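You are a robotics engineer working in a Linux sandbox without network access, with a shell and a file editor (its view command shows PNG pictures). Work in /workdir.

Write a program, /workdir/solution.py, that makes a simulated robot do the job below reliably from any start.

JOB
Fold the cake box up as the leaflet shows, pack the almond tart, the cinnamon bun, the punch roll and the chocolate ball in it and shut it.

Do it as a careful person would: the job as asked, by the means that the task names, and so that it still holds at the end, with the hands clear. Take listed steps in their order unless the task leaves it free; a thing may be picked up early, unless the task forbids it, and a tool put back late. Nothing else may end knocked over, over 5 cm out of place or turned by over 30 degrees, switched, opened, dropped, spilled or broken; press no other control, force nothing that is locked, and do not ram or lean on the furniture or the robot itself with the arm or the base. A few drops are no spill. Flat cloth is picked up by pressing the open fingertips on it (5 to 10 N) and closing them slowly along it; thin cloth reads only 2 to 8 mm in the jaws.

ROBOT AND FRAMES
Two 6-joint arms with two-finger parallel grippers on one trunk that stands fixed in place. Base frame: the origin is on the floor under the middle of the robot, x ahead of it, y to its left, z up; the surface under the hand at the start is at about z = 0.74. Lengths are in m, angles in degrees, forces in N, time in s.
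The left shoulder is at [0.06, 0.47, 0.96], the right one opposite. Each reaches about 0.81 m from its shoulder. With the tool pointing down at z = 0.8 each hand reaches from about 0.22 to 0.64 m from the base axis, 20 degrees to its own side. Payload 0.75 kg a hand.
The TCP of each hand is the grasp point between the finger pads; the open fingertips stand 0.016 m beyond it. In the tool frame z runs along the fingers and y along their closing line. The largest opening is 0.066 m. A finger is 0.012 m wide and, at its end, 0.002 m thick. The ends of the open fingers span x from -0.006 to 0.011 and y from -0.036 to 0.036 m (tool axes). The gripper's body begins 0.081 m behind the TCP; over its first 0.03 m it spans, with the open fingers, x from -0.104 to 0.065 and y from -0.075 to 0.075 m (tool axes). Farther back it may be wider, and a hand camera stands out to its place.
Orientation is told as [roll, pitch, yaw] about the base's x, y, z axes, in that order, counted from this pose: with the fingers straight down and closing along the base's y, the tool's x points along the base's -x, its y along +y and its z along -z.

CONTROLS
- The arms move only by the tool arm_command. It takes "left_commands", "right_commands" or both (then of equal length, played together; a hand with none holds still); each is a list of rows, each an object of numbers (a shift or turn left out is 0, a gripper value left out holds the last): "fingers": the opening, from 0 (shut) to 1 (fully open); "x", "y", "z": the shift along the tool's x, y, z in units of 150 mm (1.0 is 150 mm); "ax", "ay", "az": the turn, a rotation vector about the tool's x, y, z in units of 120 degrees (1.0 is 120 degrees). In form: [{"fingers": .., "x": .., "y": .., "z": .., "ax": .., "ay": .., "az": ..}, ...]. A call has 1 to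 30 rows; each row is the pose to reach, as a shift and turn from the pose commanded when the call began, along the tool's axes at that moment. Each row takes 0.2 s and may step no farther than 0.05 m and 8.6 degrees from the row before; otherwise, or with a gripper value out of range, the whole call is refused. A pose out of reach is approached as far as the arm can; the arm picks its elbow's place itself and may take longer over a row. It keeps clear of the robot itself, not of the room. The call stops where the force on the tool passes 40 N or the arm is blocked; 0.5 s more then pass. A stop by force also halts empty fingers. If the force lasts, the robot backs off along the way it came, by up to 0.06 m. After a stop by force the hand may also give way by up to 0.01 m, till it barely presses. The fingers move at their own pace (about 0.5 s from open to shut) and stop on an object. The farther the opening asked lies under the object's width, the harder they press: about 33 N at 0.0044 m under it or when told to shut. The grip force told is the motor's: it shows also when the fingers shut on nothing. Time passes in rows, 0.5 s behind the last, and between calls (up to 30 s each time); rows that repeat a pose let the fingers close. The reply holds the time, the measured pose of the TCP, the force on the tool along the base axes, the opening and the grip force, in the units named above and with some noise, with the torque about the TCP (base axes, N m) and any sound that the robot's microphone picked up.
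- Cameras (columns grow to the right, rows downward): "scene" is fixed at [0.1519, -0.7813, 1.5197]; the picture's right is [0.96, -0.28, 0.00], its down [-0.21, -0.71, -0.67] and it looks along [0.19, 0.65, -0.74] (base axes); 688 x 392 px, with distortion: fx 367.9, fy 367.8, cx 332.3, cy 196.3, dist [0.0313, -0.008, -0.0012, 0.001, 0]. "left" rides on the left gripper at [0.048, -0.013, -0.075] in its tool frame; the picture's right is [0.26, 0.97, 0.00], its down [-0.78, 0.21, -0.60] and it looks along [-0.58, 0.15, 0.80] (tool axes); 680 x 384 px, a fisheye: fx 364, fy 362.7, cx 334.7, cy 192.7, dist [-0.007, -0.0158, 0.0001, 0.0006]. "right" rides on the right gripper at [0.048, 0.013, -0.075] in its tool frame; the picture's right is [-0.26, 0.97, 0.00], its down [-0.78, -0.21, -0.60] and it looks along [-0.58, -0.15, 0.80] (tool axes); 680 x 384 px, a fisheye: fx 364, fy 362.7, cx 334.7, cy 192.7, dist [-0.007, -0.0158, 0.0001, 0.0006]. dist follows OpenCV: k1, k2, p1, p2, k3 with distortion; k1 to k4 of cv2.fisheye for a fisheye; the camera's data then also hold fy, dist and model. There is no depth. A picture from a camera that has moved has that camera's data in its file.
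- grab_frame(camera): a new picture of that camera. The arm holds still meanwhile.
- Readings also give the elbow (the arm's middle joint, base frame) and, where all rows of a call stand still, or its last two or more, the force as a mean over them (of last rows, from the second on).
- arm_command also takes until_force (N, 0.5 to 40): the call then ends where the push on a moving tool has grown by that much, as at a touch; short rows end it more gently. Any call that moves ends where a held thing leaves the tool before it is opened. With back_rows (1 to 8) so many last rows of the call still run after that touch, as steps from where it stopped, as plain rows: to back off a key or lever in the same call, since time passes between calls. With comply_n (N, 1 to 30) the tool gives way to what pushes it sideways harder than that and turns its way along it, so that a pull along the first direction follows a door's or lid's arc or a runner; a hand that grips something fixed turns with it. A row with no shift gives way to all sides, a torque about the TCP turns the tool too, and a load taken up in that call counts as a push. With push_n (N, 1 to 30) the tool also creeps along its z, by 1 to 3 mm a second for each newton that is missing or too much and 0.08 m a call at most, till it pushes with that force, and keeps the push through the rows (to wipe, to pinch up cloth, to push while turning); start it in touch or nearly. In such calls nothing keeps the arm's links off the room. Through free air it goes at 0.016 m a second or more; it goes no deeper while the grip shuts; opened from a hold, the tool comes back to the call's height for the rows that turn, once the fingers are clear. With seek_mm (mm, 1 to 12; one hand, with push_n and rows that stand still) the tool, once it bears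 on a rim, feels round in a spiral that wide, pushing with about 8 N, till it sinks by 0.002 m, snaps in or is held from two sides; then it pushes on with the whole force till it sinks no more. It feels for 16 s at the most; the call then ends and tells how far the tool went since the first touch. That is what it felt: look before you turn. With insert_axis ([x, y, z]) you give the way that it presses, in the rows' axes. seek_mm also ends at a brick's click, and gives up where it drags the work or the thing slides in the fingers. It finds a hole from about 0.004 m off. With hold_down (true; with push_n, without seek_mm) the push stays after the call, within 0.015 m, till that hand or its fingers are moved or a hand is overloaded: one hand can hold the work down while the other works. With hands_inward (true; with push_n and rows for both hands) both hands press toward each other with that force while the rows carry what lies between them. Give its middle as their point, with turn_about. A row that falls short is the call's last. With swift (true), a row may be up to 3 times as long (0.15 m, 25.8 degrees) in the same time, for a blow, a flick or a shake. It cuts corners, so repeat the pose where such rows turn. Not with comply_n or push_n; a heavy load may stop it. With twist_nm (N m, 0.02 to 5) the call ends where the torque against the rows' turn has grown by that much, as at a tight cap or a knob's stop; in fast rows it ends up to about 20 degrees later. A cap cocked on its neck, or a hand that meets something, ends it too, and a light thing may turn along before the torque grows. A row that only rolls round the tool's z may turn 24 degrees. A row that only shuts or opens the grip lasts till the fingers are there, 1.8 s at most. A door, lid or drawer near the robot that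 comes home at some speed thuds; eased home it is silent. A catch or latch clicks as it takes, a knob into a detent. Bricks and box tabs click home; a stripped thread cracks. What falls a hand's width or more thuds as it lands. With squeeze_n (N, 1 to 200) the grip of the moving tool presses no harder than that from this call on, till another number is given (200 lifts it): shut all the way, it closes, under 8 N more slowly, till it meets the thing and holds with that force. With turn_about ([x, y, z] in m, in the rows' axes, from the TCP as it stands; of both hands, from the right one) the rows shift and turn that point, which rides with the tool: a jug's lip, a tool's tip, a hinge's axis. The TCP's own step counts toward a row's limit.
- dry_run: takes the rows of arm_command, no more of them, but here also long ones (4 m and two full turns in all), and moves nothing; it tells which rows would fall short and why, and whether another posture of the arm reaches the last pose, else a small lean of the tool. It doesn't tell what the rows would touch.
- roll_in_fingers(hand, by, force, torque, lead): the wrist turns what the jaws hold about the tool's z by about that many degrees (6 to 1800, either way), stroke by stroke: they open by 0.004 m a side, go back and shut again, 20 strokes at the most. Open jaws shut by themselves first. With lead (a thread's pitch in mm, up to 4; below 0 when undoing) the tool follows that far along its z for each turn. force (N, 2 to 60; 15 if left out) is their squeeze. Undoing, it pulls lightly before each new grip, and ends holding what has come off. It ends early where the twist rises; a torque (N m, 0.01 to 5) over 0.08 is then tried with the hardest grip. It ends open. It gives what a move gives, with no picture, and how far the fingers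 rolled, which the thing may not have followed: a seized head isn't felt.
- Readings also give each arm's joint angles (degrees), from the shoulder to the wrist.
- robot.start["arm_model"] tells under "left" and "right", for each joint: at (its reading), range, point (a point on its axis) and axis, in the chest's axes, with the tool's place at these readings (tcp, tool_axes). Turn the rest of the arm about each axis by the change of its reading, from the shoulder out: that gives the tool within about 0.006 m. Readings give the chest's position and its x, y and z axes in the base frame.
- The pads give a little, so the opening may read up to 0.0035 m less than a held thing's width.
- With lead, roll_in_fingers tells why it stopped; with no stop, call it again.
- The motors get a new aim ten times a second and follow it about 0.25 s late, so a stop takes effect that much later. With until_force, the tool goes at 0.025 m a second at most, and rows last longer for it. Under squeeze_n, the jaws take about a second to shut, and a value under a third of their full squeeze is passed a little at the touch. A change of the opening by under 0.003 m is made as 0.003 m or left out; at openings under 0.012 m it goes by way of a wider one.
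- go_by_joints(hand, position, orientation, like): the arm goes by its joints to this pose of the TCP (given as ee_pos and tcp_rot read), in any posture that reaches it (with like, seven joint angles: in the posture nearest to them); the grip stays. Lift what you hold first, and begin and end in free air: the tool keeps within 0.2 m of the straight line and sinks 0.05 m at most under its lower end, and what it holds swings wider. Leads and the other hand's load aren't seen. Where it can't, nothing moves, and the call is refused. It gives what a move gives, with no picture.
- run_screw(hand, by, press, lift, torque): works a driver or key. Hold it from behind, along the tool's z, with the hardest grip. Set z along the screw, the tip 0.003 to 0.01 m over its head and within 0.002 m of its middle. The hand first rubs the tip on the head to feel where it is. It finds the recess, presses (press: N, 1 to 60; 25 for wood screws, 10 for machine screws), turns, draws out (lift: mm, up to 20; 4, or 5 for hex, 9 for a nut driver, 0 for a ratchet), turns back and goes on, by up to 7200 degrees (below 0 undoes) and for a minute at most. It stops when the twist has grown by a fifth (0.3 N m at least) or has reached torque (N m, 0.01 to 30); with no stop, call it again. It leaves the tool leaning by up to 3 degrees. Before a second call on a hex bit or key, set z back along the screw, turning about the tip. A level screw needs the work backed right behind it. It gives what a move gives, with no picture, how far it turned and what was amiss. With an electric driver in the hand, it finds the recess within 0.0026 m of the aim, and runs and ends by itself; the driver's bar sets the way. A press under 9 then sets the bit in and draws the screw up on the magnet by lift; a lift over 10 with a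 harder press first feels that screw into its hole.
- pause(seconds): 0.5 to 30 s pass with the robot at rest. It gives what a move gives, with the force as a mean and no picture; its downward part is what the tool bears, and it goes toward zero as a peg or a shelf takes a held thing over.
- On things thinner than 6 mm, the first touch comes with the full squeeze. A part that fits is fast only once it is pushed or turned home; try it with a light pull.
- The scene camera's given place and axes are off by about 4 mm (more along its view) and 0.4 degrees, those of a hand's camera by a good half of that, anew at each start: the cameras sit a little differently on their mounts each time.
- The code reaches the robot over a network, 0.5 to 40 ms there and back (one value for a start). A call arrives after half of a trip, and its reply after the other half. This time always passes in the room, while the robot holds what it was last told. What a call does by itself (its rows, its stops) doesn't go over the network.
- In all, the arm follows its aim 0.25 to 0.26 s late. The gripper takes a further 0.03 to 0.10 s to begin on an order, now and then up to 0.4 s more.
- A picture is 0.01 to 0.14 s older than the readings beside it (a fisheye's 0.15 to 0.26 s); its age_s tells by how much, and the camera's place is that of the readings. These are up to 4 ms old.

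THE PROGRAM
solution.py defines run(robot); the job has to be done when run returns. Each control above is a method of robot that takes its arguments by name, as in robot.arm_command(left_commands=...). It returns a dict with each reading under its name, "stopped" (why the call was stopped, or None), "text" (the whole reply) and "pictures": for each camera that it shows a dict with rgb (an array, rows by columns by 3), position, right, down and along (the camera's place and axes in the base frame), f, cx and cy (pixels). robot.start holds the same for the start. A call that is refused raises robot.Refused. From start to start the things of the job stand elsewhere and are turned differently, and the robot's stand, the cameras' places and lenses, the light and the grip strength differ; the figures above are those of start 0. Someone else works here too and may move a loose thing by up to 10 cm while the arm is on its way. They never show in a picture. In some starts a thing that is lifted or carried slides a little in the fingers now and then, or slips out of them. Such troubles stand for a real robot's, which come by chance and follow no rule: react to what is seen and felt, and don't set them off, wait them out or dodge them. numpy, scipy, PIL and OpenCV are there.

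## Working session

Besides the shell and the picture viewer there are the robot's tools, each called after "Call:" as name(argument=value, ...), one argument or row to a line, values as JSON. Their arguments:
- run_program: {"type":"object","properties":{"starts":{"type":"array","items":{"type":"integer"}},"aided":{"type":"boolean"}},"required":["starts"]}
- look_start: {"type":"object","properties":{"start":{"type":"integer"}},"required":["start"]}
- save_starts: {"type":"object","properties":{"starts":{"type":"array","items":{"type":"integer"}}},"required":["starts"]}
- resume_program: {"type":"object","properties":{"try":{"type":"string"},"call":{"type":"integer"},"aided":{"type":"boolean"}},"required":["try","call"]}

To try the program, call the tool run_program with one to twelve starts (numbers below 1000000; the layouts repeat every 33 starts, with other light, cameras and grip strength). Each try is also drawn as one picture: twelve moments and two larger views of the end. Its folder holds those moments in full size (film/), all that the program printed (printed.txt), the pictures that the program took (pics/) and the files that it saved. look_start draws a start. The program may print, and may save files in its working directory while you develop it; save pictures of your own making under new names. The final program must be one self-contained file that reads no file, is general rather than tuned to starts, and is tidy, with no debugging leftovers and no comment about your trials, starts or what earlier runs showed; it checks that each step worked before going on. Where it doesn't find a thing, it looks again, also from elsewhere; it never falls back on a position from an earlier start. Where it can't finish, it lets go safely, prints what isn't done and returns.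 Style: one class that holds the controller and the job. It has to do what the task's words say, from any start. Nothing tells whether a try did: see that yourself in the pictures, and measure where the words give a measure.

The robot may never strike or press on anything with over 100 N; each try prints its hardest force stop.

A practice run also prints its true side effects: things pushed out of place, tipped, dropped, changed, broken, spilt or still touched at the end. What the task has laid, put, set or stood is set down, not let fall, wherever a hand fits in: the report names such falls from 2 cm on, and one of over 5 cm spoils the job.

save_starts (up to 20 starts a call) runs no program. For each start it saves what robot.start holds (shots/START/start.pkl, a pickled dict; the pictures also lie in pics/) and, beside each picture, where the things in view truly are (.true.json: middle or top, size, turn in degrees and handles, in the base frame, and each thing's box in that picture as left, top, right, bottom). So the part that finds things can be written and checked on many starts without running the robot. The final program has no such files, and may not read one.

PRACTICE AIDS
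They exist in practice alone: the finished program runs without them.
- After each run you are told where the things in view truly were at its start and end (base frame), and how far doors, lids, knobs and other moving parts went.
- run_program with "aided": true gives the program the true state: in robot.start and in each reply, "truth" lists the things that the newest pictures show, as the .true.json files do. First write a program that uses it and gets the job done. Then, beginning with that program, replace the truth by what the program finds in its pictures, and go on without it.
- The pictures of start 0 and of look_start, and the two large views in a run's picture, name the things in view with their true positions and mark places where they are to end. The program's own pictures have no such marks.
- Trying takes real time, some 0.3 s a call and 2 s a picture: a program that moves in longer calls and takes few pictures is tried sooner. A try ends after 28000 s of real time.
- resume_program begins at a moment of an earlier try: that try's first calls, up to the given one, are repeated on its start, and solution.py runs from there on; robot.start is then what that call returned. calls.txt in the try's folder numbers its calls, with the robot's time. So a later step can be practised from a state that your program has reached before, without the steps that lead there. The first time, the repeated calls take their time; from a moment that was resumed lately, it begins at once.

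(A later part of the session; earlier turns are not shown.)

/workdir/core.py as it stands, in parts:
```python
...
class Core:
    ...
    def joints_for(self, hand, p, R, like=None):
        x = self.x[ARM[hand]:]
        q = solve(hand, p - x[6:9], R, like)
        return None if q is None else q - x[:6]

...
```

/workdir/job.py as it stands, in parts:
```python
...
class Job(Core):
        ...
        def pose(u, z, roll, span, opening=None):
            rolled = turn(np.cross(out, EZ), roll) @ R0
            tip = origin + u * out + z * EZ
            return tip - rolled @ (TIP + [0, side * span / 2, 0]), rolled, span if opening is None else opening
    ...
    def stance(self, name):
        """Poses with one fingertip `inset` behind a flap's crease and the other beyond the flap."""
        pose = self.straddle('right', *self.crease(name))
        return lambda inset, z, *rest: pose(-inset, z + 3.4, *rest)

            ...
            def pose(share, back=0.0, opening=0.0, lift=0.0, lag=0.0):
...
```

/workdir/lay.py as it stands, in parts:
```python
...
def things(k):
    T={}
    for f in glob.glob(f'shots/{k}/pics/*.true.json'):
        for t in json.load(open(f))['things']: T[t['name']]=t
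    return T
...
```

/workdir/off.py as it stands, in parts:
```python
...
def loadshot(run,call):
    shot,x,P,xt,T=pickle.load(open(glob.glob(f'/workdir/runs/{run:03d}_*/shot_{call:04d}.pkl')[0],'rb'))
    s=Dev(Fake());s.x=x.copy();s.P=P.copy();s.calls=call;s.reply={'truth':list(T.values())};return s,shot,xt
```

```bash
cd /workdir && cat job.py
```

```text
from contextlib import suppress
from core import *

# For each flap that is lifted off the table: the creases it turns by, its width, and where along it to work.
FLAPS = {'side+': (['side+'], 52.1, 0), 'side-': (['side-'], 52.1, 0), 'inner': (['top', 'inner'], 53.0, 0),
         'wing+': (['wing+'], 44.0, -15), 'wing-': (['wing-'], 44.0, 15), 'flap': (['flap'], 45.4, 0)}
DEPTH = 15.0  # of a pinch over a panel's edge


def family(name):
    """A panel and all that hang on it."""
    return [name] + [m for n in NAMES if PANELS[n][0] == name for m in family(n)]


def settled(angle):
    """Where a crease springs back to from a fold by this angle."""
    return max(0.0, 0.57 * (angle - 11))


def arc(start, end, step):
    return np.linspace(start, end, int(abs(end - start) / step) + 2)[1:]


class Job(Core):
    # ---- the box's frame

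    def at(self, point):
        R, t = panel_frames(self.x)['floor']
        return t - EZ + R @ np.array(point, float)

    def along(self, direction):
        return turn(EZ, self.x[BOX + 2]) @ np.array(direction, float)

    def angle(self, *creases):
        return sum(self.x[CREASE[name]] for name in creases)

    def grip(self, hand):
        return self.reading[hand + '_gripper_force']

    # ---- looking at the box

    def locate(self, shot, shift=5.0, yaw=2.0, guesses=({},), doubt=4.0):
        """Finds the box in a picture, starting from each guess of some creases' angles."""
        find_edges = self.box_edges(shot)
        self.loosen(shift, yaw)
        x, P, fits = self.x, self.P, []
        for guess in guesses:
            self.x, self.P = x.copy(), P.copy()
            for name, angle in guess.items():
                self.expect(name, angle, doubt)
            prior = self.P.copy()
            free = [BOX, BOX + 1, BOX + 2] + [CREASE[name] for name in guess]
            if len(guesses) > 1:
                self.fit(shot, find_edges, 5, free)
            fits.append((self.merit, self.x, prior))
        self.scores = [float(f[0]) for f in fits]  # DEV
        _, best, self.P = max(fits, key=lambda fit: fit[0])
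        self.x = np.r_[x[:BOX], best[BOX:SHOT], x[SHOT:]]
        share = self.fit(shot, find_edges)
        self.seen(shot, share, guesses[0])  # DEV
        if share < 0.7:
            self.x, self.P = x, P
        return share >= 0.7

    def vantages(self, hand, target, R):
        """Takes the hand to one place after another from which its camera sees the target."""
        for height, spin in ((170, 0), (170, 90), (170, -90), (220, 40), (220, -40), (170, 180), (200, 135), (200, -135)):
            axes = turn(EZ, spin) @ R
            p = np.r_[(target + 0.3 * height * axes[:, 0])[:2], TABLE + height]
            if p[0] > 235 and abs(self.joints_for(hand, *self.leaned(hand, p, axes))[5]) < 170:
                with suppress(Stopped):
                    self.hover(hand, p, axes, height)
                    yield

    def inspect(self, target, R, shift=5.0, yaw=2.0, guesses=({},), doubt=4.0, hand='right'):
        """Finds the box in a picture of a place on it, or failing that from elsewhere."""
        for k, _ in enumerate(self.vantages(hand, target, R)):
            if self.locate(self.photo(hand), shift * (1 + k), yaw * (1 + k), guesses, doubt):
                return
        raise Trouble('the box is not found')

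    # ---- simple moves

    def leaned(self, hand, p, R):
        """The pose, with the tool leaning toward the shoulder as far as is needed to reach it."""
        shoulder = np.array([60, -470 * SIDE[hand], 960])
        for lean in range(0, 50, 3):
            axes = turn(unit(np.cross(p - shoulder, EZ)), lean) @ R
            if np.linalg.norm(p - HAND * axes[:, 2] - shoulder) < 588:
                return p, axes
        raise Trouble('a place is out of reach')

    def hover(self, hand, p, R, height=110.0):
        """Rises clear of the box and goes over a place."""
        p0, R0 = self.tool(hand, self.goal[hand])
        if p0[2] < TABLE + 105 or self.gap[hand] < 66:
            above = self.leaned(hand, np.r_[p0[:2], max(p0[2], TABLE + 110)], R0)
            self.move(hand, [(*above, None), (*above, 66)], speed=40)
        q = self.joints_for(hand, *self.leaned(hand, np.r_[p[:2], TABLE + height], R))
        if abs(q - self.goal[hand]).max() > 0.5:
            self.jump(hand, q)

    def park(self, hand):
        p0, R0 = self.tool(hand, self.goal.get(hand))
        if hand in self.goal and p0[2] < TABLE + 150:
            self.move(hand, [(*self.leaned(hand, np.r_[p0[:2], TABLE + 160], R0), None)])
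        self.jump(hand, solve(hand, np.array([300, -400 * SIDE[hand], 1000.0]), DOWN))

    def upright(self, hand, p, across):
        """Axes of a tool that points down and closes along a direction, with the wrist turned least."""
        choices = [np.c_[np.cross(s * across, -EZ), s * across, -EZ] for s in (1, -1)]
        joints = [self.joints_for(hand, p, R) for R in choices]
        if joints[0] is None:
            raise Trouble('a place is out of reach')
        return choices[int(abs(joints[1][5]) < abs(joints[0][5]))]

    def drag(self, place, tolerance=12.0):
        """Slides the flat blank to (x, y) with the right hand's open fingertips pressed on its floor."""
        hand = 'right'
        for _ in range(5):
            way = np.r_[place - self.x[BOX:BOX + 2], 0]
            if np.linalg.norm(way) < tolerance:
                return
            R = self.upright(hand, self.at([0, 0, 30]), self.along(EY))
            p = self.at([0, 0, 3.4]) - R @ TIP
            self.hover(hand, p, R)
            self.move(hand, [(p + 22 * EZ, R, 66), (p + 5 * EZ, R, 66)])
            self.move(hand, [(p, R, 66)], speed=3, press=16, wait=1)
            start = self.tool(hand)[0]
            self.move(hand, [(p + way + 5 * unit(way), R, 66)], speed=10, press=16, wait=1)
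            p = self.tool(hand)[0]
            self.move(hand, [(p + 6 * EZ, R, 66)], speed=4)
            self.x[BOX:BOX + 2] += (p - start)[:2]
            self.inspect(p, R, 8, 3)
        raise Trouble('the blank does not slide to its place')

    # ---- folding flaps that lie flat

    def crease(self, name):
        """The point on the table under a flap's crease where it is worked, and the way out over the flap."""
        creases, _, offset = FLAPS[name]
        parent, _, axis, _ = PANELS[creases[0]]
        R, t = panel_frames(self.x)[parent]
        point = np.mean([PANELS[c][1] for c in creases], 0) + offset * np.array(axis)
        return np.r_[(t + R @ [*point, 0])[:2], TABLE], unit(np.cross(EZ, R @ [*axis, 0]))

    def straddle(self, hand, origin, out, outer=False):
        """Poses with the fingers closing along `out`: the inner (or outer) fingertip at (u, z), rolled inward."""
        R0 = self.upright(hand, origin + 60 * EZ, out)
        side = np.sign(R0[:, 1] @ out) * (1 if outer else -1)

        def pose(u, z, roll, span, opening=None):
            rolled = turn(np.cross(out, EZ), roll) @ R0
            tip = origin + u * out + z * EZ
            return tip - rolled @ (TIP + [0, side * span / 2, 0]), rolled, span if opening is None else opening
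        return pose

    def stance(self, name):
        """Poses with one fingertip `inset` behind a flap's crease and the other beyond the flap."""
        pose = self.straddle('right', *self.crease(name))
        return lambda inset, z, *rest: pose(-inset, z + 3.4, *rest)

    def softness(self, hand):
        """How far a newton lifts the tool."""
        q = self.goal[hand]
        return chain(hand, q + servo_error(hand, q, 1)[0] - servo_error(hand, q)[0])[0][2] - chain(hand, q)[0][2]

    def bear_down(self, hand, pose, force):
        """Comes down onto a pose and presses there until the arm reads this force."""
        self.move(hand, [pose], speed=3, press=0.8 * force, wait=1)
        for _ in range(3):
            missing = force - self.reading[hand + '_contact_force'][2]
            if abs(missing) < 2.5:
                break
            self.move(hand, [pose], press=min(self.press[hand] + 1.2 * missing, 55), steady=True, wait=1)

    def push(self, hand, pose, force, tolerance=1.5):
        """Goes to a pose against a springy load of about this force, pressing more or less until it is there."""
        self.move(hand, [pose], speed=6, spin=4, jaws=4, press=force, wait=1)
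        for _ in range(3):
            high = self.tool(hand)[0][2] - pose[0][2]
            if abs(high) < tolerance or self.press[hand] > force + 12:
                return
            self.move(hand, [pose], press=self.press[hand] + np.clip(high / self.softness(hand), -5, 5), steady=True, wait=1)

    def set_tips(self, pose, inset, span, force, drop):
        """Sets the inner fingertip on the card and the outer one `drop` lower; returns the roll for that."""
        asked = 0.7 * drop
        roll = -np.degrees(asked / span)
        self.move('right', [pose(inset, 25, roll, span), pose(inset, 4, roll, span)])
        self.trim('right')
        self.bear_down('right', pose(inset, 0, roll, span), force)
        for _ in range(3):
            tilt = self.tool('right')[1][2, 1] * np.sign(pose(inset, 0, -10, span)[1][2, 1])
            missing = drop - tilt * self.opening('right')
            if missing < 0.25 or asked > drop + 0.6:
                break
            asked += missing + 0.1
            roll = -np.degrees(asked / span)
            self.pressed(pose(inset, 0, roll, span), wait=1)
        return roll

    def pressed(self, pose, force=None, **options):
        """Moves the right hand on while it presses, easing or adding to the press toward a force."""
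        missing = 0 if force is None else np.clip(force - self.reading['right_contact_force'][2], -14, 3)
        self.move('right', [pose], press=self.press['right'] + missing, steady=True, **options)

    def take_off(self, hand, opening):
        """Eases the press, opens the fingers about the lower one and draws them away along their length."""
        for _ in range(3):
            p, R = self.tool(hand)
            p = p + 3 * EZ + R[:, 1] * np.clip(R[2, 1] / 0.4, -1, 1) * max(opening - self.opening(hand), 0) / 2
            with suppress(Stopped):
                away = self.leaned(hand, p + 25 * EZ - 50 * R[:, 2], R)
                return self.move(hand, [(p, R, opening), (p, R, opening), (*away, opening)])
        raise Trouble('a hand is stuck')

    def straighten(self, hand):
        """Opens the fingers and turns the hand upright, both about the lower fingertip, and then lifts it."""
        for _ in range(3):
            p, R = self.tool(hand)
            low = -np.clip(R[2, 1] / 0.15, -1, 1)
            tip = p + R @ (TIP + [0, low * self.opening(hand) / 2, 0]) + 4 * EZ
            upright = turn(0.8 * np.degrees(np.cross(R[:, 2], -EZ))) @ R
            poses = [(tip + rise * EZ - axes @ (TIP + [0, low * 33, 0]), axes, 66)
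                     for rise, axes in ((0, R), (0, R), (3, upright), (60, upright))]
            with suppress(Stopped):
                return self.move(hand, poses[:3] + [(*self.leaned(hand, *poses[3][:2]), 66)])
        raise Trouble('a hand is stuck')

    def follow_tips(self, name):
        """Takes the crease to lie just beyond the inner fingertip, which drags the blank a little."""
        p, R = self.tool('right')
        crease, out = self.crease(name)
        tip = min((p + R @ (TIP + [0, s * self.opening('right') / 2, 0]) - crease) @ out for s in (1, -1))
        self.x[BOX:BOX + 2] += (tip + 6) * out[:2]

    def roll_up(self, pose, inset, span, squeeze):
        """Rolls the hand about its inner fingertip, so that the outer one lifts the edge that it bears on."""
        for roll, force in ((14, 24), (26, 23), (36, 22), (45, 22)):
            if roll > 20 and self.grip('right') < 5:
                squeeze -= 3.1
            self.pressed(pose(inset, 0, roll, span - roll / 15, squeeze), force, spin=4)
            self.note('rolled', name=self.doing)  # DEV

    def roll_back(self, pose, inset):
        self.pressed(pose(inset, 0, 45, 66), wait=1)
        self.pressed(pose(inset, 0, 12, 66), 10)

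    def prise(self, name, attempt):
        """Lifts a flat flap: its edge is squeezed toward a fingertip behind the crease, and the hand rolls."""
        width, inset = FLAPS[name][1], 7.5
        self.hover('right', *self.stance(name)(inset, 0, 0, 55)[:2], 70)
        self.locate(self.photo('right'), 1, 0.3)
        pose = self.stance(name)
        roll = self.set_tips(pose, inset, width + inset + 4, 27, (1.6, 2.0, 1.2)[attempt % 3])
        self.note('down', name=name)  # DEV
        span, squeeze = width + inset - 1.5, width + inset - 3.5
        for _ in range(3):
            self.pressed(pose(inset, 0, roll, span, squeeze), wait=1)
            self.note('squeeze', name=name)  # DEV
            missing = 10.5 - self.grip('right')
            if abs(missing) < 4.5:
                break
            squeeze -= np.sign(missing) * max(3.1, 0.37 * abs(missing))
        self.roll_up(pose, inset, span, squeeze)
        self.roll_back(pose, inset)

    def lever(self, name):
        """Folds a flap whose edge stands off the table: closes on it as far as it gives way, then rolls."""
        creases, width, _ = FLAPS[name]
        pose, inset, angle = self.stance(name), 5 + 4 * len(creases), self.angle(*creases)
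        self.hover('right', *pose(inset, 0, 0, 55)[:2])
        span = width * np.cos(np.radians(angle)) + inset
        self.set_tips(pose, inset, min(66, span + 6), 24, 0)
        self.note('down', name=name)  # DEV
        span += 1
        while span > 0.66 * width + inset and self.grip('right') < 5:
            span -= 3.2
            self.pressed(pose(inset, 0, 0, span + 0.5, span), wait=1)
            self.note('closed', name=name)  # DEV
        if self.grip('right') >= 5:
            self.roll_up(pose, inset, self.opening('right'), span)
            return self.roll_back(pose, inset)
        self.pressed(pose(inset, 0, 0, inset + 3), jaws=3.5, wait=1)
        self.note('slid', name=name)  # DEV
        for roll, force in ((22, 22), (45, 19), (3, 19)):
            self.pressed(pose(inset, 0, roll, inset + 3 - roll / 15), force)
            self.note('rolled', name=name)  # DEV
        self.pressed(pose(inset, 0, 0, 45), jaws=10)

    def lift_flap(self, name):
        creases, width, _ = FLAPS[name]
        self.doing = name  # DEV
        angles, failed = [self.angle(*creases)], 0
        for _ in range(10):
            guesses = [{crease: angle / len(creases) for crease in creases} for angle in angles]
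            self.inspect(*self.stance(name)(7, 0, 0, 55)[:2], guesses=guesses, doubt=6 / len(creases))
            angle, angles = self.angle(*creases), range(0, 73, 12)
            if angle > 52:
                return
            with suppress(Stopped):
                if angle < 9:
                    failed += 1
                    self.prise(name, failed - 1)
                else:
                    self.lever(name)
            self.follow_tips(name)
            self.straighten('right')
        raise Trouble(f'the {name} does not come up')

    # ---- folding flaps that stand

    def held(self, hand, name, spot, toward, end):
        """Poses of a hand that pinches a panel at a spot, with its fingers along `toward`.

        Their share runs from 0, the box as it is, to 1, with the entries of the state that `end` gives as (from, to).
        """
        x, z = self.x.copy(), np.r_[toward, 0.0]

        def grasp(sign):
            def pose(share, back=0.0, opening=0.0, lift=0.0, lag=0.0):
                for i, (first, last) in end.items():
                    x[i] = first + share * (last - first)
                R, t = panel_frames(x)[name]
                # With lag the hand turns back about the outer fingertip, and opens to leave the edge room.
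                axes = R @ turn([*PANELS[name][2], 0], -lag) @ np.c_[np.cross(sign * EZ, z), sign * EZ, z]
                gap = lag and 5 + DEPTH * np.sin(np.radians(lag))
                tip = t + R @ (np.r_[spot, -1 if lag else 0] - back * z) + lift * EZ
                return tip - axes @ (TIP - [0, sign * gap / 2, 0]), axes, opening + gap
            return pose

        def twist(pose):
            joints = [self.joints_for(hand, *pose(share)[:2]) for share in np.linspace(0, 1, 8)]
            return np.inf if any(q is None for q in joints) else abs(np.unwrap([q[5] for q in joints], period=360)).max()
        best = min(grasp(1), grasp(-1), key=twist)
        if twist(best) > 172:
            raise Trouble('a place is out of reach')
        return best

    def pinch(self, hand, pose, gap):
        self.hover(hand, *pose(0, 60)[:2])
        self.move(hand, [pose(0, 40, gap), pose(0, 0, gap)])
        self.trim(hand, 1.5, 2)
        self.move(hand, [pose(0)], wait=2, squeeze_n=200)
        self.note('pinched', hand)  # DEV
        if not 0.35 < self.opening(hand) < 9:
            raise Stopped('the fingers have not got the card')

    def bend(self, name, spot, toward, start, most, gap, deepest=None, tilt=0.0):
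        """Pinches a standing panel and turns it past upright, so that it springs back to about upright.

        Where the table stops the hand, the outer fingertip alone presses the panel on to `deepest`.
        A tilt presses the box's far edge on the table, which keeps the box from turning along.
        Returns whether the fingers had the panel.
        """
        turned = self.held('right', name, spot, toward, {CREASE[name]: (start, most)})
        corner, tilted, press, done = self.at([*PANELS[name][1], 0]), turn(self.along(EX), tilt), 0 if tilt else 3, False

        def pose(angle, **options):
            p, R, opening = turned((angle - start) / (most - start), **options)
            return corner + tilted @ (p - corner) + 0.5 * abs(tilt) * EZ, tilted @ R, opening
        with suppress(Stopped):
            self.pinch('right', turned, gap)
            self.move('right', [pose(angle) for angle in [start, *arc(start, most, 6.2)]], spin=7, press=press)
            self.note('bent')  # DEV
            if deepest:
                self.move('right', [pose(most + 4, lag=12)], press=12, jaws=3)
                self.note('slack')  # DEV
                self.push('right', pose(deepest, lag=deepest - most + 26), 25)
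                self.note(f'flat {self.press["right"]:.0f}')  # DEV
                self.move('right', [pose(most + 4, lag=12)], speed=6, spin=5, press=10, jaws=3)
                self.move('right', [pose(most - 3)], press=press, wait=1)
                self.note('again')  # DEV
            rest = settled(deepest or most)
            self.move('right', [*map(pose, arc(most - 3, rest, 6.2)), turned((rest - start) / (most - start))], spin=7, press=press)
            done = True
        self.take_off('right', 24)
        return done

    def fold_wall(self, name, deepest=160, least=82):
        """Folds a side, a wing or the lid's flap up from flat."""
        _, point, axis, _ = PANELS[name]
        out = np.array([-axis[1], axis[0]])
        spot = point + FLAPS[name][2] * np.array(axis) + (FLAPS[name][1] - DEPTH) * out
        self.lift_flap(name)
        for attempt in range(4):
            self.bend(name, spot, -out, max(self.angle(name), 77), 145, 44, deepest + 3 * attempt)
            guesses = [{name: angle, **dict.fromkeys(family(name)[1:], ears)} for angle, ears in ((87, -25), (72, 0))]
            self.inspect(*self.stance(name)(7, 0, 0, 55)[:2], guesses=guesses, doubt=8)
            if self.angle(name) > least:
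                return
        raise Trouble(f'the {name} does not stay up')

    def fold_ear(self, name):
        """Turns an ear or heel of a standing side inward."""
        sx, sy = np.sign(PANELS[name][1])
        angles, bent = (-35, -10), False
        for _ in range(5):
            p = self.at([75 * sx, 90 * sy, 0])
            R = self.upright('right', p + 100 * EZ, self.along([0.8 * sy, 0.6 * sx, 0]))
            self.inspect(p, R, 8, 4, [{name: angle} for angle in angles], 10)
            if bent and self.angle(name) > 66:
                return
            start = max(self.angle(name), -15)
            bent = self.bend(name, (119.5 * sx, 120 * sy), (-sx, 0), start, 162, 50, tilt=3 * sy)
            angles = (80, 60, 35) if bent else (80, 55, 25, -10, -35)
        raise Trouble(f'the {name} does not stay in')

    def carry(self, place, name='side-'):
        """Takes the box by a standing side to (x, y, yaw)."""
        hand, s, stands = 'right', 1 if name == 'side+' else -1, max(self.angle(name), 82)
        origin = self.x[BOX:BOX + 3].copy()
        place = np.r_[place[:2], origin[2] + wrap(place[2] - origin[2])]
        end = {BOX + i: (origin[i], place[i]) for i in range(3)}
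        pose = self.held(hand, name, (119 * s, 0), (-s, 0), {**end, CREASE[name]: (stands, stands)})
        with suppress(Stopped):
            self.pinch(hand, pose, 40)
            self.move(hand, [pose(share, lift=3) for share in np.linspace(0, 1, 4)] + [pose(1)], speed=15, spin=4, wait=1)
            self.x[BOX:BOX + 3] = place
            self.note('carried')  # DEV
        self.take_off(hand, 24)
        self.survey()

    def survey(self, **options):
        p = self.at([0, 70, 0])
        self.inspect(p, self.upright('right', p + 100 * EZ, self.along(EY)), **options)

    # ---- the front wall

    def hold_floor(self):
        """Presses the box's floor with the right hand, which leans back to leave room for the left."""
        R = turn(self.along(EX), -35) @ np.c_[self.along(-EY), self.along(-EX), -EZ]
        p = self.at([0, 22, 5]) - R @ TIP
        self.hover('right', p, R, 130)
        self.move('right', [(p + 20 * EZ, R, 66), (p + 5 * EZ, R, 66)])
        self.bear_down('right', (p, R, 66), 20)

    def raise_front(self):
        """Lifts the front wall by the inner wall, which leaves both of them standing off the table."""
        fold = self.angle('top', 'inner')
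        end = {CREASE['front']: (self.angle('front'), 80), CREASE['top']: (fold / 2, 6), CREASE['inner']: (fold / 2, 6)}
        pose = self.held('left', 'inner', (0, -176), (0, 1), end)
        self.pinch('left', pose, 36)
        self.move('left', [pose(share) for share in arc(0, 1, 0.1)], wait=1)
        self.note('raised', 'left')  # DEV
        self.move('left', [pose(share) for share in arc(1, 0.5, 0.1)])
        self.take_off('left', 30)
        self.note('off', 'left')  # DEV

    def roll_front(self):
        """One fingertip rolls the inner wall over the ears and down, while the other backs the front wall."""
        origin, out, x = self.at([0, -87.1, 0]), self.along(-EY), self.x.copy()
        straddle = self.straddle('left', origin, out)

        def pose(front, fold, depth, back=0.0, shut=False):
            x[[CREASE['front'], CREASE['top'], CREASE['inner']]] = front, fold / 2, fold / 2
            R, t = panel_frames(x)['inner']
            tip = t + R @ [0, -143.9 - depth, -1 - back] - origin
            lean = min(48, 180 - front - fold / 2)
            slope, wall = np.radians([lean, front])
            span = ((tip[2] - 1) * np.cos(wall) - tip @ out * np.sin(wall) + 2.5) / np.sin(wall + slope)
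            span = max(span, 36) if front < 70 else span
            return straddle(tip @ out, tip[2], -lean, span, 0 if shut else span)
        start = self.angle('front'), self.angle('top', 'inner'), 21
        self.hover('left', *pose(*start, 25)[:2], 130)
        self.move('left', [pose(*start, 25)])
        for step in (start, (60, 60, 22), (80, 66, 23), (88, 76, 24), (89, 100, 26), (89, 125, 28), (89, 150, 28), (89, 165, 23), (90, 178, 17)):
            self.push('left', pose(*step), 0 if step[1] > 160 or step[1] < 70 else 3)
            self.note(f'sleeve {step[1]:.0f} press {self.press["left"]:.0f}', 'left')  # DEV
        self.move('left', [pose(90, 180, 15, shut=True)], wait=2, squeeze_n=18)
        self.note('shut', 'left')  # DEV
        for depth, force in ((17, 12), (19, 20), (21, 26), (23, 30)):
            self.move('left', [pose(90, 180, depth, shut=True)], wait=1, press=force)
            self.note('down', 'left')  # DEV
        self.take_off('left', 30)
        self.note('off', 'left')  # DEV
```

```bash
cd /workdir && cat dev.py && cat solution.py && cat off.py && cat mont.py && cat lay.py
```

```text
from job import *
import pickle,os,glob,time
np.set_printoptions(precision=1,suppress=True,linewidth=220)
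TN={'front':'front wall','top':'wall top','inner':'inner wall','back':'back wall','lid':'lid','flap':'lid flap','side+':'right side','side-':'left side','ear+':'right front ear','ear-':'left front ear','heel+':'right back ear','heel-':'left back ear','wing+':'right lid wing','wing-':'left lid wing'}
class Dev(Job):
    def T(s): return {t['name']:t for t in getattr(s,'reply',s.reading).get('truth',[])}
    def true_angles(s):
        T=s.T();return {k:T['cake box '+v]['now'] for k,v in TN.items() if 'cake box '+v in T}
    def true_x(s):
        T=s.T();x=s.x.copy()
        for k,v in s.true_angles().items(): x[CREASE[k]]=v
        F=panel_frames(np.r_[np.zeros(BOX+3),x[BOX+3:]]);a=[];b=[]
        PV={'side+':(83.5,0),'side-':(-83.5,0),'front':(0,-87.1),'back':(0,87.1),'lid':(0,139.3),'top':(0,-139.2),'flap':(0,307)}
        for k,v in PV.items():
            t=T.get('cake box '+TN[k])
            if t: R,o=F[k];a.append((R@[*v,0]+o)[:2]);b.append(1000*np.array(t['pivot'][:2]))
        if 'cake box' in T: a.append([0,0]);b.append(1000*np.array(T['cake box']['centre'][:2]))
        if len(a)<2: return x
        a=np.array(a)@[1,1j];b=np.array(b)@[1,1j]
        r=((b-b.mean())*np.conj(a-a.mean())).sum();r/=abs(r);o=b.mean()-r*a.mean()
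        x[BOX:BOX+3]=[o.real,o.imag,x[BOX+2]+wrap(np.degrees(np.angle(r))-x[BOX+2])];return x
    def track(s): s.x=s.true_x()
    def note(s,tag,hand='right',name=None):
        x=s.true_x();p,Rt=s.tool(hand);op=s.opening(hand);r=s.reading;a=s.true_angles();F=np.array(r[hand+'_contact_force'])
        tips=[p+Rt@(TIP+[0,k*op/2,0]) for k in (1,-1)];extra=[l for l in r['text'].split('\n') if not l.startswith(('left','right','chest','time','stop'))]
        if name in FLAPS:
            cr=FLAPS[name][0];parent,_,ax,_=PANELS[cr[0]];R,t=panel_frames(x)[parent];c=t+R@[*np.mean([PANELS[k][1] for k in cr],0),0];u=unit(np.cross(EZ,R@[*ax,0.]))
            tips=sorted([(round(float((v-c)@u),1),round(float(v[2]-TABLE),1)) for v in tips])
            print(f'[{s.calls}] {name} {tag}: in {tips[0]} out {tips[1]} op {op:.1f} g {s.grip(hand)} F {F@u:.0f},{F[2]:.0f} |',*[a.get(n) for n in (['front']+cr if name=='inner' else cr)],*extra)
        else:
            R,t=panel_frames(x)['floor'];b=s.T().get('cake box',{})
            print(f'[{s.calls}] {tag}: tips',*[(v-t)@R+EZ for v in tips],f'op {op:.1f} g {s.grip(hand)} F',np.round(F@R),'| box',x[BOX:BOX+3],b.get('tilt',''),' '.join(f'{k} {v:.0f}' for k,v in a.items() if (k in name if name else abs(v)>2 and k not in getattr(s,'quiet',()))),*extra)
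    def seen(s,shot,share,creases=()):
        x=s.true_x();a=s.true_angles()
        print(f'[{s.calls}] see {shot["name"]} {share:.2f} box',s.x[BOX:BOX+3],'err',(s.x-x)[BOX:BOX+3],{k:(round(s.angle(k)),round(a.get(k,-99))) for k in CREASE if k in creases or abs(s.angle(k)-a.get(k,s.angle(k)))>3},s.scores if len(getattr(s,'scores',[]))>1 else '')
        s.draw(shot)
    def draw(s,shot,tag=''):
        im=(255*(shot['rgb'][...,::-1]/255.)**0.8).astype(np.uint8);im=cv2.resize(im,None,fx=2,fy=2,interpolation=cv2.INTER_CUBIC)
        here,n,off,found=s.debug
        for u,v,o,f in zip(here,n,off,found):
            cv2.circle(im,tuple(np.int32(u*2+.5)),3,(0,200,0) if f and abs(o)<1.5 else (0,0,255) if f else (255,0,0),-1)
        cv2.putText(im,str(s.calls),(5,40),0,1.4,(0,255,0),3)
        cv2.imwrite(f'fit_{s.calls:04d}{tag}.jpg',im)
    def photo(s,name):
        shot=super().photo(name);pickle.dump((shot,s.x.copy(),s.P.copy(),s.true_x(),s.T()),open(f'shot_{s.calls:04d}.pkl','wb'));return shot
    def save(s,tag=''):
        d={k:v for k,v in s.__dict__.items() if k not in('robot',)};pickle.dump(d,open(f'state_{s.calls}.pkl','wb'));print('checkpoint',tag,s.calls,'t',s.reading['time'])
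    def load(s,run,call):
        d=pickle.load(open(glob.glob(f'/workdir/runs/{run:03d}_*/state_{call}.pkl')[0],'rb'));s.__dict__.update(d)
    def start(s):
        b=s.T()['cake box'];s.x[BOX:BOX+3]=[b['centre'][0]*1000,b['centre'][1]*1000,b['yaw']%360]
        for h in HANDS: s.park(h)
        sh=s.photo('scene');s.seen(sh,s.fit_box(sh))
        for h in ('right','left'):
            for k,(Y,z,yaw,tilt) in enumerate([(40,200,0,(0,10)),(-30,130,-50,(15,0)),(-80,110,50,(-15,-10)),(60,150,100,(0,-20)),(-100,120,-95,(0,0)),(0,120,0,(10,25))] if h=='right' else [(-230,200,90,(-15,0)),(-200,130,40,(-25,0)),(-200,110,-10,(-30,-10)),(-230,130,130,(-10,0)),(-170,120,-60,(-35,0))]):
                R=turn([tilt[0],tilt[1],0])@turn(EZ,yaw)@DOWN;q=s.joints_for(h,s.at([10 if h=='right' else 60,Y,z]),R)
                if q is None or q[1]>66 or abs(q[5])>170: print('skip',k);continue
                s.jump(h,q);sh=s.photo(h)
                if k<2: a=s.fit_fingers(sh)
                s.seen(sh,s.fit_box(sh))
            print(s.x[ARM[h]:ARM[h]+15]);s.park(h)
import sys;sys.path.insert(0,'/workdir')
from dev import *
def run(robot):
    s=Dev(robot);s.load(50,470)
    s.survey(shift=8)
    s.fold_ear('heel+');s.fold_ear('heel-');s.save()
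    s.carry(np.array([390,-130,180.]));s.save()
    s.lift_flap('wing+');s.save()
    s.lift_flap('wing-');s.save()
    s.fold_wall('flap');s.photo('scene');s.save()
from dev import *
class Fake:
    start={}
def loadshot(run,call):
    shot,x,P,xt,T=pickle.load(open(glob.glob(f'/workdir/runs/{run:03d}_*/shot_{call:04d}.pkl')[0],'rb'))
    s=Dev(Fake());s.x=x.copy();s.P=P.copy();s.calls=call;s.reply={'truth':list(T.values())};return s,shot,xt
import cv2,glob,sys,numpy as np,os
def mont(ims,cols,out,scale=1):
    ims=[cv2.resize(i,None,fx=scale,fy=scale,interpolation=cv2.INTER_AREA if scale<1 else cv2.INTER_CUBIC) for i in ims]
    H=max(i.shape[0] for i in ims);W=max(i.shape[1] for i in ims)
    ims=[cv2.copyMakeBorder(i,0,H-i.shape[0],0,W-i.shape[1],0) for i in ims]
    while len(ims)%cols: ims.append(ims[0]*0)
    cv2.imwrite(out,np.vstack([np.hstack(ims[i:i+cols]) for i in range(0,len(ims),cols)]))
if __name__=='__main__':
    # mont.py RUN pattern|fit cols scale [slice]
    run=glob.glob(f'runs/{int(sys.argv[1]):03d}_*')[0]; pat=sys.argv[2] if len(sys.argv)>2 else ''
    f=sorted(glob.glob(f'{run}/fit_*.jpg')) if pat=='fit' else [x for x in sorted(glob.glob(f'{run}/pics/*{pat}*.png'),key=lambda x:int(os.path.basename(x).split('_')[0])) if '/000_' not in x]
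    if len(sys.argv)>5: f=eval('f['+sys.argv[5]+']') if ':' in sys.argv[5] else [x for x in f if any(int(k)==int(os.path.basename(x).replace('fit_','')[:4].split('_')[0]) for k in sys.argv[5].split(','))]
    ims=[]
    for x in f:
        i=cv2.imread(x)
        if pat!='fit': i=(255*(i/255.)**0.75).astype(np.uint8); cv2.putText(i,os.path.basename(x)[:-4],(5,20),0,0.7,(0,255,0),2)
        ims.append(i)
    mont(ims,int(sys.argv[3]) if len(sys.argv)>3 else 3,'v/a.png',float(sys.argv[4]) if len(sys.argv)>4 else 1)
import json,glob,numpy as np,cv2
from core import *
def things(k):
    T={}
    for f in glob.glob(f'shots/{k}/pics/*.true.json'):
        for t in json.load(open(f))['things']: T[t['name']]=t
    return T
if __name__=='__main__':
  ims=[]
  for k in range(33):
    T=things(k);im=np.full((300,200,3),255,np.uint8)
    P=lambda p:(int(p[0]/4.5),int(120-p[1]/4.5))
    b=T.get('cake box')
    if b:
        x=np.zeros(SIZE);x[BOX:BOX+3]=[b['centre'][0]*1000,b['centre'][1]*1000,b['yaw']];F=panel_frames(x)
        for n in NAMES: cv2.polylines(im,[np.int32([P(F[n][0]@[*c,0]+F[n][1]) for c in PANELS[n][3]])],True,(0,100,200))
    for n,t in T.items():
        if n in('almond tart','cinnamon bun','punch roll','chocolate ball'): cv2.circle(im,P(np.array(t['centre'])*1000),6,(0,0,255),-1)
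        elif 'leaflet' in n or not n.startswith('cake'):
            if 'centre' not in t: continue
            c=np.array(t['centre'])*1000;R=turn(EZ,t['yaw']);sx,sy=np.array(t['size'][:2])*500
            cv2.polylines(im,[np.int32([P(c+R@[a*sx,d*sy,0]) for a,d in((1,1),(1,-1),(-1,-1),(-1,1))])],True,(0,150,0) if 'leaflet' in n else (255,0,255))
    for s in(1,-1): cv2.circle(im,P((60,470*s)),int(600/4.5),(200,150,150))
    cv2.line(im,P((180,600)),P((180,-600)),(0,0,0));cv2.putText(im,str(k),(2,14),0,.5,(0,0,0));cv2.rectangle(im,(0,0),(199,299),(0,0,0))
    ims.append(im)
  from mont import mont
  mont(ims,9,'v/a.png')
```

```bash
cd /workdir && cat t6.py && python3 - <<'E'
from lay import *
np.set_printoptions(precision=0,suppress=True,linewidth=200)
for k in range(33):
    T=things(k)
    print(k,[(n,np.array(t['centre'])*1000,np.array(t['size'])*1000,round(t['yaw'])) for n,t in T.items() if 'centre' in t and not n.startswith('cake box ') and n not in('almond tart','cinnamon bun','punch roll','chocolate ball')])
E
```

```text
from off import *
s,shot,xt=loadshot(52,590)
for name in ('wing-','side-','wing+','flap'):
  for b in ((390,-130,180),(390,-40,180),(390,-130,200),(390,-130,160),(390,-200,180),(340,-130,180)):
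    s.x[BOX:BOX+3]=b;pose=s.stance(name);print(name,b,[s.joints_for('right',*pose(7,0,r,50)[:2])[3:5].round().astype(int).tolist() for r in (0,14,26,36,45,55)])
0 [('cake box', array([ 326., -180.,  741.]), array([167., 174.,   2.]), 170)]
1 [('cake box', array([ 372., -160.,  741.]), array([167., 174.,   2.]), 165)]
2 [('cake box', array([ 383., -293.,  741.]), array([167., 174.,   2.]), 131)]
3 [('cake box', array([ 319., -183.,  741.]), array([167., 174.,   2.]), 137)]
4 [('cake box', array([ 503., -203.,  741.]), array([167., 174.,   2.]), -179)]
5 [('cake box', array([ 353., -170.,  741.]), array([167., 174.,   2.]), 149)]
6 [('cake box', array([ 323., -163.,  741.]), array([167., 174.,   2.]), -166)]
7 [('cake box', array([391., -15., 741.]), array([167., 174.,   2.]), 149)]
8 [('cake box', array([354., -41., 741.]), array([167., 174.,   2.]), 175)]
9 [('cake box', array([343., -79., 741.]), array([167., 174.,   2.]), -152)]
10 [('cake box', array([360., -33., 741.]), array([167., 174.,   2.]), 150)]
11 [('cake box', array([ 410., -125.,  741.]), array([167., 174.,   2.]), 150)]
12 [('cake box', array([ 430., -204.,  741.]), array([167., 174.,   2.]), 166)]
13 [('cake box', array([350., -92., 741.]), array([167., 174.,   2.]), 177)]
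14 [('cake box', array([ 440., -296.,  741.]), array([167., 174.,   2.]), 156)]
15 [('cake box', array([ 353., -160.,  741.]), array([167., 174.,   2.]), -158)]
16 [('cake box', array([ 271., -208.,  741.]), array([167., 174.,   2.]), -168)]
17 [('cake box', array([354., -69., 741.]), array([167., 174.,   2.]), 173)]
18 [('cake box', array([ 345., -104.,  741.]), array([167., 174.,   2.]), -148)]
19 [('cake box', array([ 378., -213.,  741.]), array([167., 174.,   2.]), 161)]
20 [('cake box', array([ 430., -219.,  741.]), array([167., 174.,   2.]), 167)]
21 [('cake box', array([ 373., -157.,  741.]), array([167., 174.,   2.]), -169)]
22 [('cake box', array([ 339., -139.,  741.]), array([167., 174.,   2.]), 178)]
23 [('cake box', array([ 309., -100.,  741.]), array([167., 174.,   2.]), 127)]
24 [('cake box', array([ 452., -161.,  741.]), array([167., 174.,   2.]), 175)]
25 [('cake box', array([ 382., -135.,  741.]), array([167., 174.,   2.]), -169)]
26 [('cake box', array([455., -99., 741.]), array([167., 174.,   2.]), -179)]
27 [('cake box', array([ 310., -110.,  741.]), array([167., 174.,   2.]), -177)]
28 [('cake box', array([ 349., -249.,  741.]), array([167., 174.,   2.]), 167)]
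29 [('cake box', array([ 393., -247.,  741.]), array([167., 174.,   2.]), -138)]
30 [('cake box', array([ 333., -130.,  741.]), array([167., 174.,   2.]), 138)]
31 [('cake box', array([ 424., -147.,  741.]), array([167., 174.,   2.]), -171)]
32 [('cake box', array([ 390., -216.,  741.]), array([167., 174.,   2.]), -164)]
```

View /workdir/start0/pics/000_scene.png

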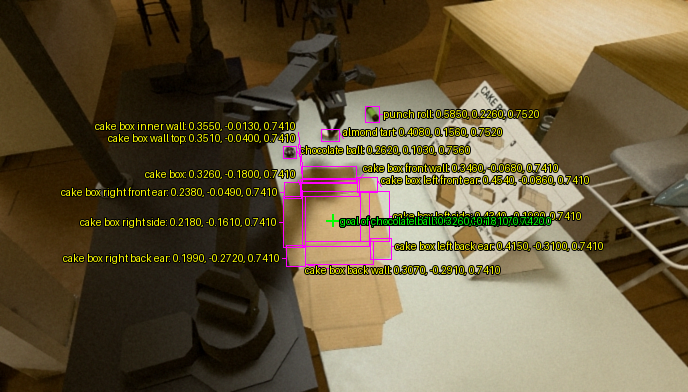

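```bash
cd /workdir && cat > t7.py <<'E'
from off import *
s,shot,xt=loadshot(52,590)
s.x[:30]=0
def info(name):
    try: pose=s.stance(name)
    except Trouble: return 'XX'
    qs=[s.joints_for('right',*pose(7,0,r,50)[:2]) for r in (0,14,26,36,45,52)]
    if any(q is None for q in qs): return 'XX'
    qs=np.array(qs);return f'{qs[:,4].min():3.0f}/{np.ptp(np.unwrap(qs[:,3],period=360)):3.0f}/{qs[:,4].max():3.0f}'
for yaw in (150,165,180,195):
  print('yaw',yaw)
  for y in (-130,-70,-10,50):
    row=[]
    for x in (360,390,420):
        s.x[BOX:BOX+3]=x,y,yaw;row.append(' '.join(info(n) for n in ('wing-','wing+','flap')))
    print(y,' | '.join(row))
E
python3 t7.py
```

```text
yaw 150
-130  19/ 90/ 52  19/ 45/ 61  12/ 15/ 71 |  21/ 94/ 51  20/ 41/ 64  15/ 17/ 74 |  23/ 97/ 50  22/ 39/ 68  18/ 19/ 77
-70  25/ 76/ 54  25/ 52/ 61  16/  8/ 77 |  26/ 80/ 53  26/ 48/ 65  18/ 11/ 80 |  28/ 83/ 52  28/ 45/ 68  21/ 13/ 83
-10  31/ 67/ 58  31/ 57/ 62  20/  4/ 85 |  32/ 70/ 57  32/ 53/ 65  22/  6/ 87 |  34/ 72/ 56  34/ 50/ 68  25/  9/ 90
50  37/ 60/ 63  37/ 60/ 63  26/  0/ 93 |  39/ 62/ 62  39/ 56/ 66  28/  3/ 95 |  40/ 64/ 61  41/ 53/ 69  30/  5/ 98
yaw 165
-130  17/123/ 50  18/ 26/ 72  20/ 31/ 70 |  16/125/ 48  20/ 24/ 76  23/ 33/ 73 |  17/126/ 45  23/ 23/ 80  26/ 34/ 75
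-70  22/106/ 48  23/ 33/ 72  21/ 24/ 77 |  22/109/ 47  25/ 31/ 76  24/ 27/ 79 |  22/110/ 44  27/ 29/ 80  28/ 28/ 82
-10  28/ 93/ 49  28/ 38/ 74  24/ 19/ 84 |  28/ 95/ 47  30/ 36/ 78  27/ 22/ 86 |  28/ 96/ 47  32/ 34/ 82  30/ 24/ 89
50  34/ 81/ 51  35/ 42/ 76  29/ 16/ 92 |  34/ 83/ 50  36/ 40/ 79  31/ 18/ 95 |  35/ 84/ 51  38/ 38/ 83  34/ 20/ 97
yaw 180
-130   9/150/ 44  21/ 12/ 83  29/ 45/ 69 |  11/151/ 46  23/ 11/ 87  32/ 46/ 71 |  12/152/ 50  27/ 11/ 92  36/ 47/ 72
-70  15/134/ 45  24/ 18/ 85  30/ 39/ 75 |  16/135/ 49  27/ 17/ 89  33/ 40/ 77 |  16/135/ 53  30/ 16/ 94  37/ 41/ 79
-10  21/119/ 49  29/ 24/ 87  32/ 34/ 82 |  21/119/ 53  31/ 22/ 91  36/ 35/ 84 |  20/119/ 57  34/ 21/ 96  39/ 37/ 86
50  27/104/ 54  34/ 28/ 90  36/ 30/ 90 |  26/104/ 58  37/ 27/ 95  39/ 32/ 92 |  26/104/ 63  39/ 26/100  42/ 33/ 95
yaw 195
-130   7/175/ 51  26/  2/ 94  39/ 57/ 66 |   3/177/ 56  30/  1/ 98  43/ 57/ 67 |   1/178/ 61  33/  0/104  47/ 56/ 68
-70   8/160/ 55  29/  7/ 97  40/ 50/ 72 |   6/161/ 60  32/  6/102  44/ 51/ 73 |   6/162/ 66  35/  5/108  48/ 51/ 75
-10  12/143/ 60  33/ 12/101  42/ 45/ 79 |  11/143/ 65  36/ 11/106  46/ 46/ 80 |  13/143/ 72  39/ 10/113  50/ 47/ 82
50  17/125/ 66  38/ 17/106  46/ 41/ 87 |  18/124/ 73  41/ 16/113  50/ 43/ 89 | XX  44/ 16/122  54/ 44/ 91
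```

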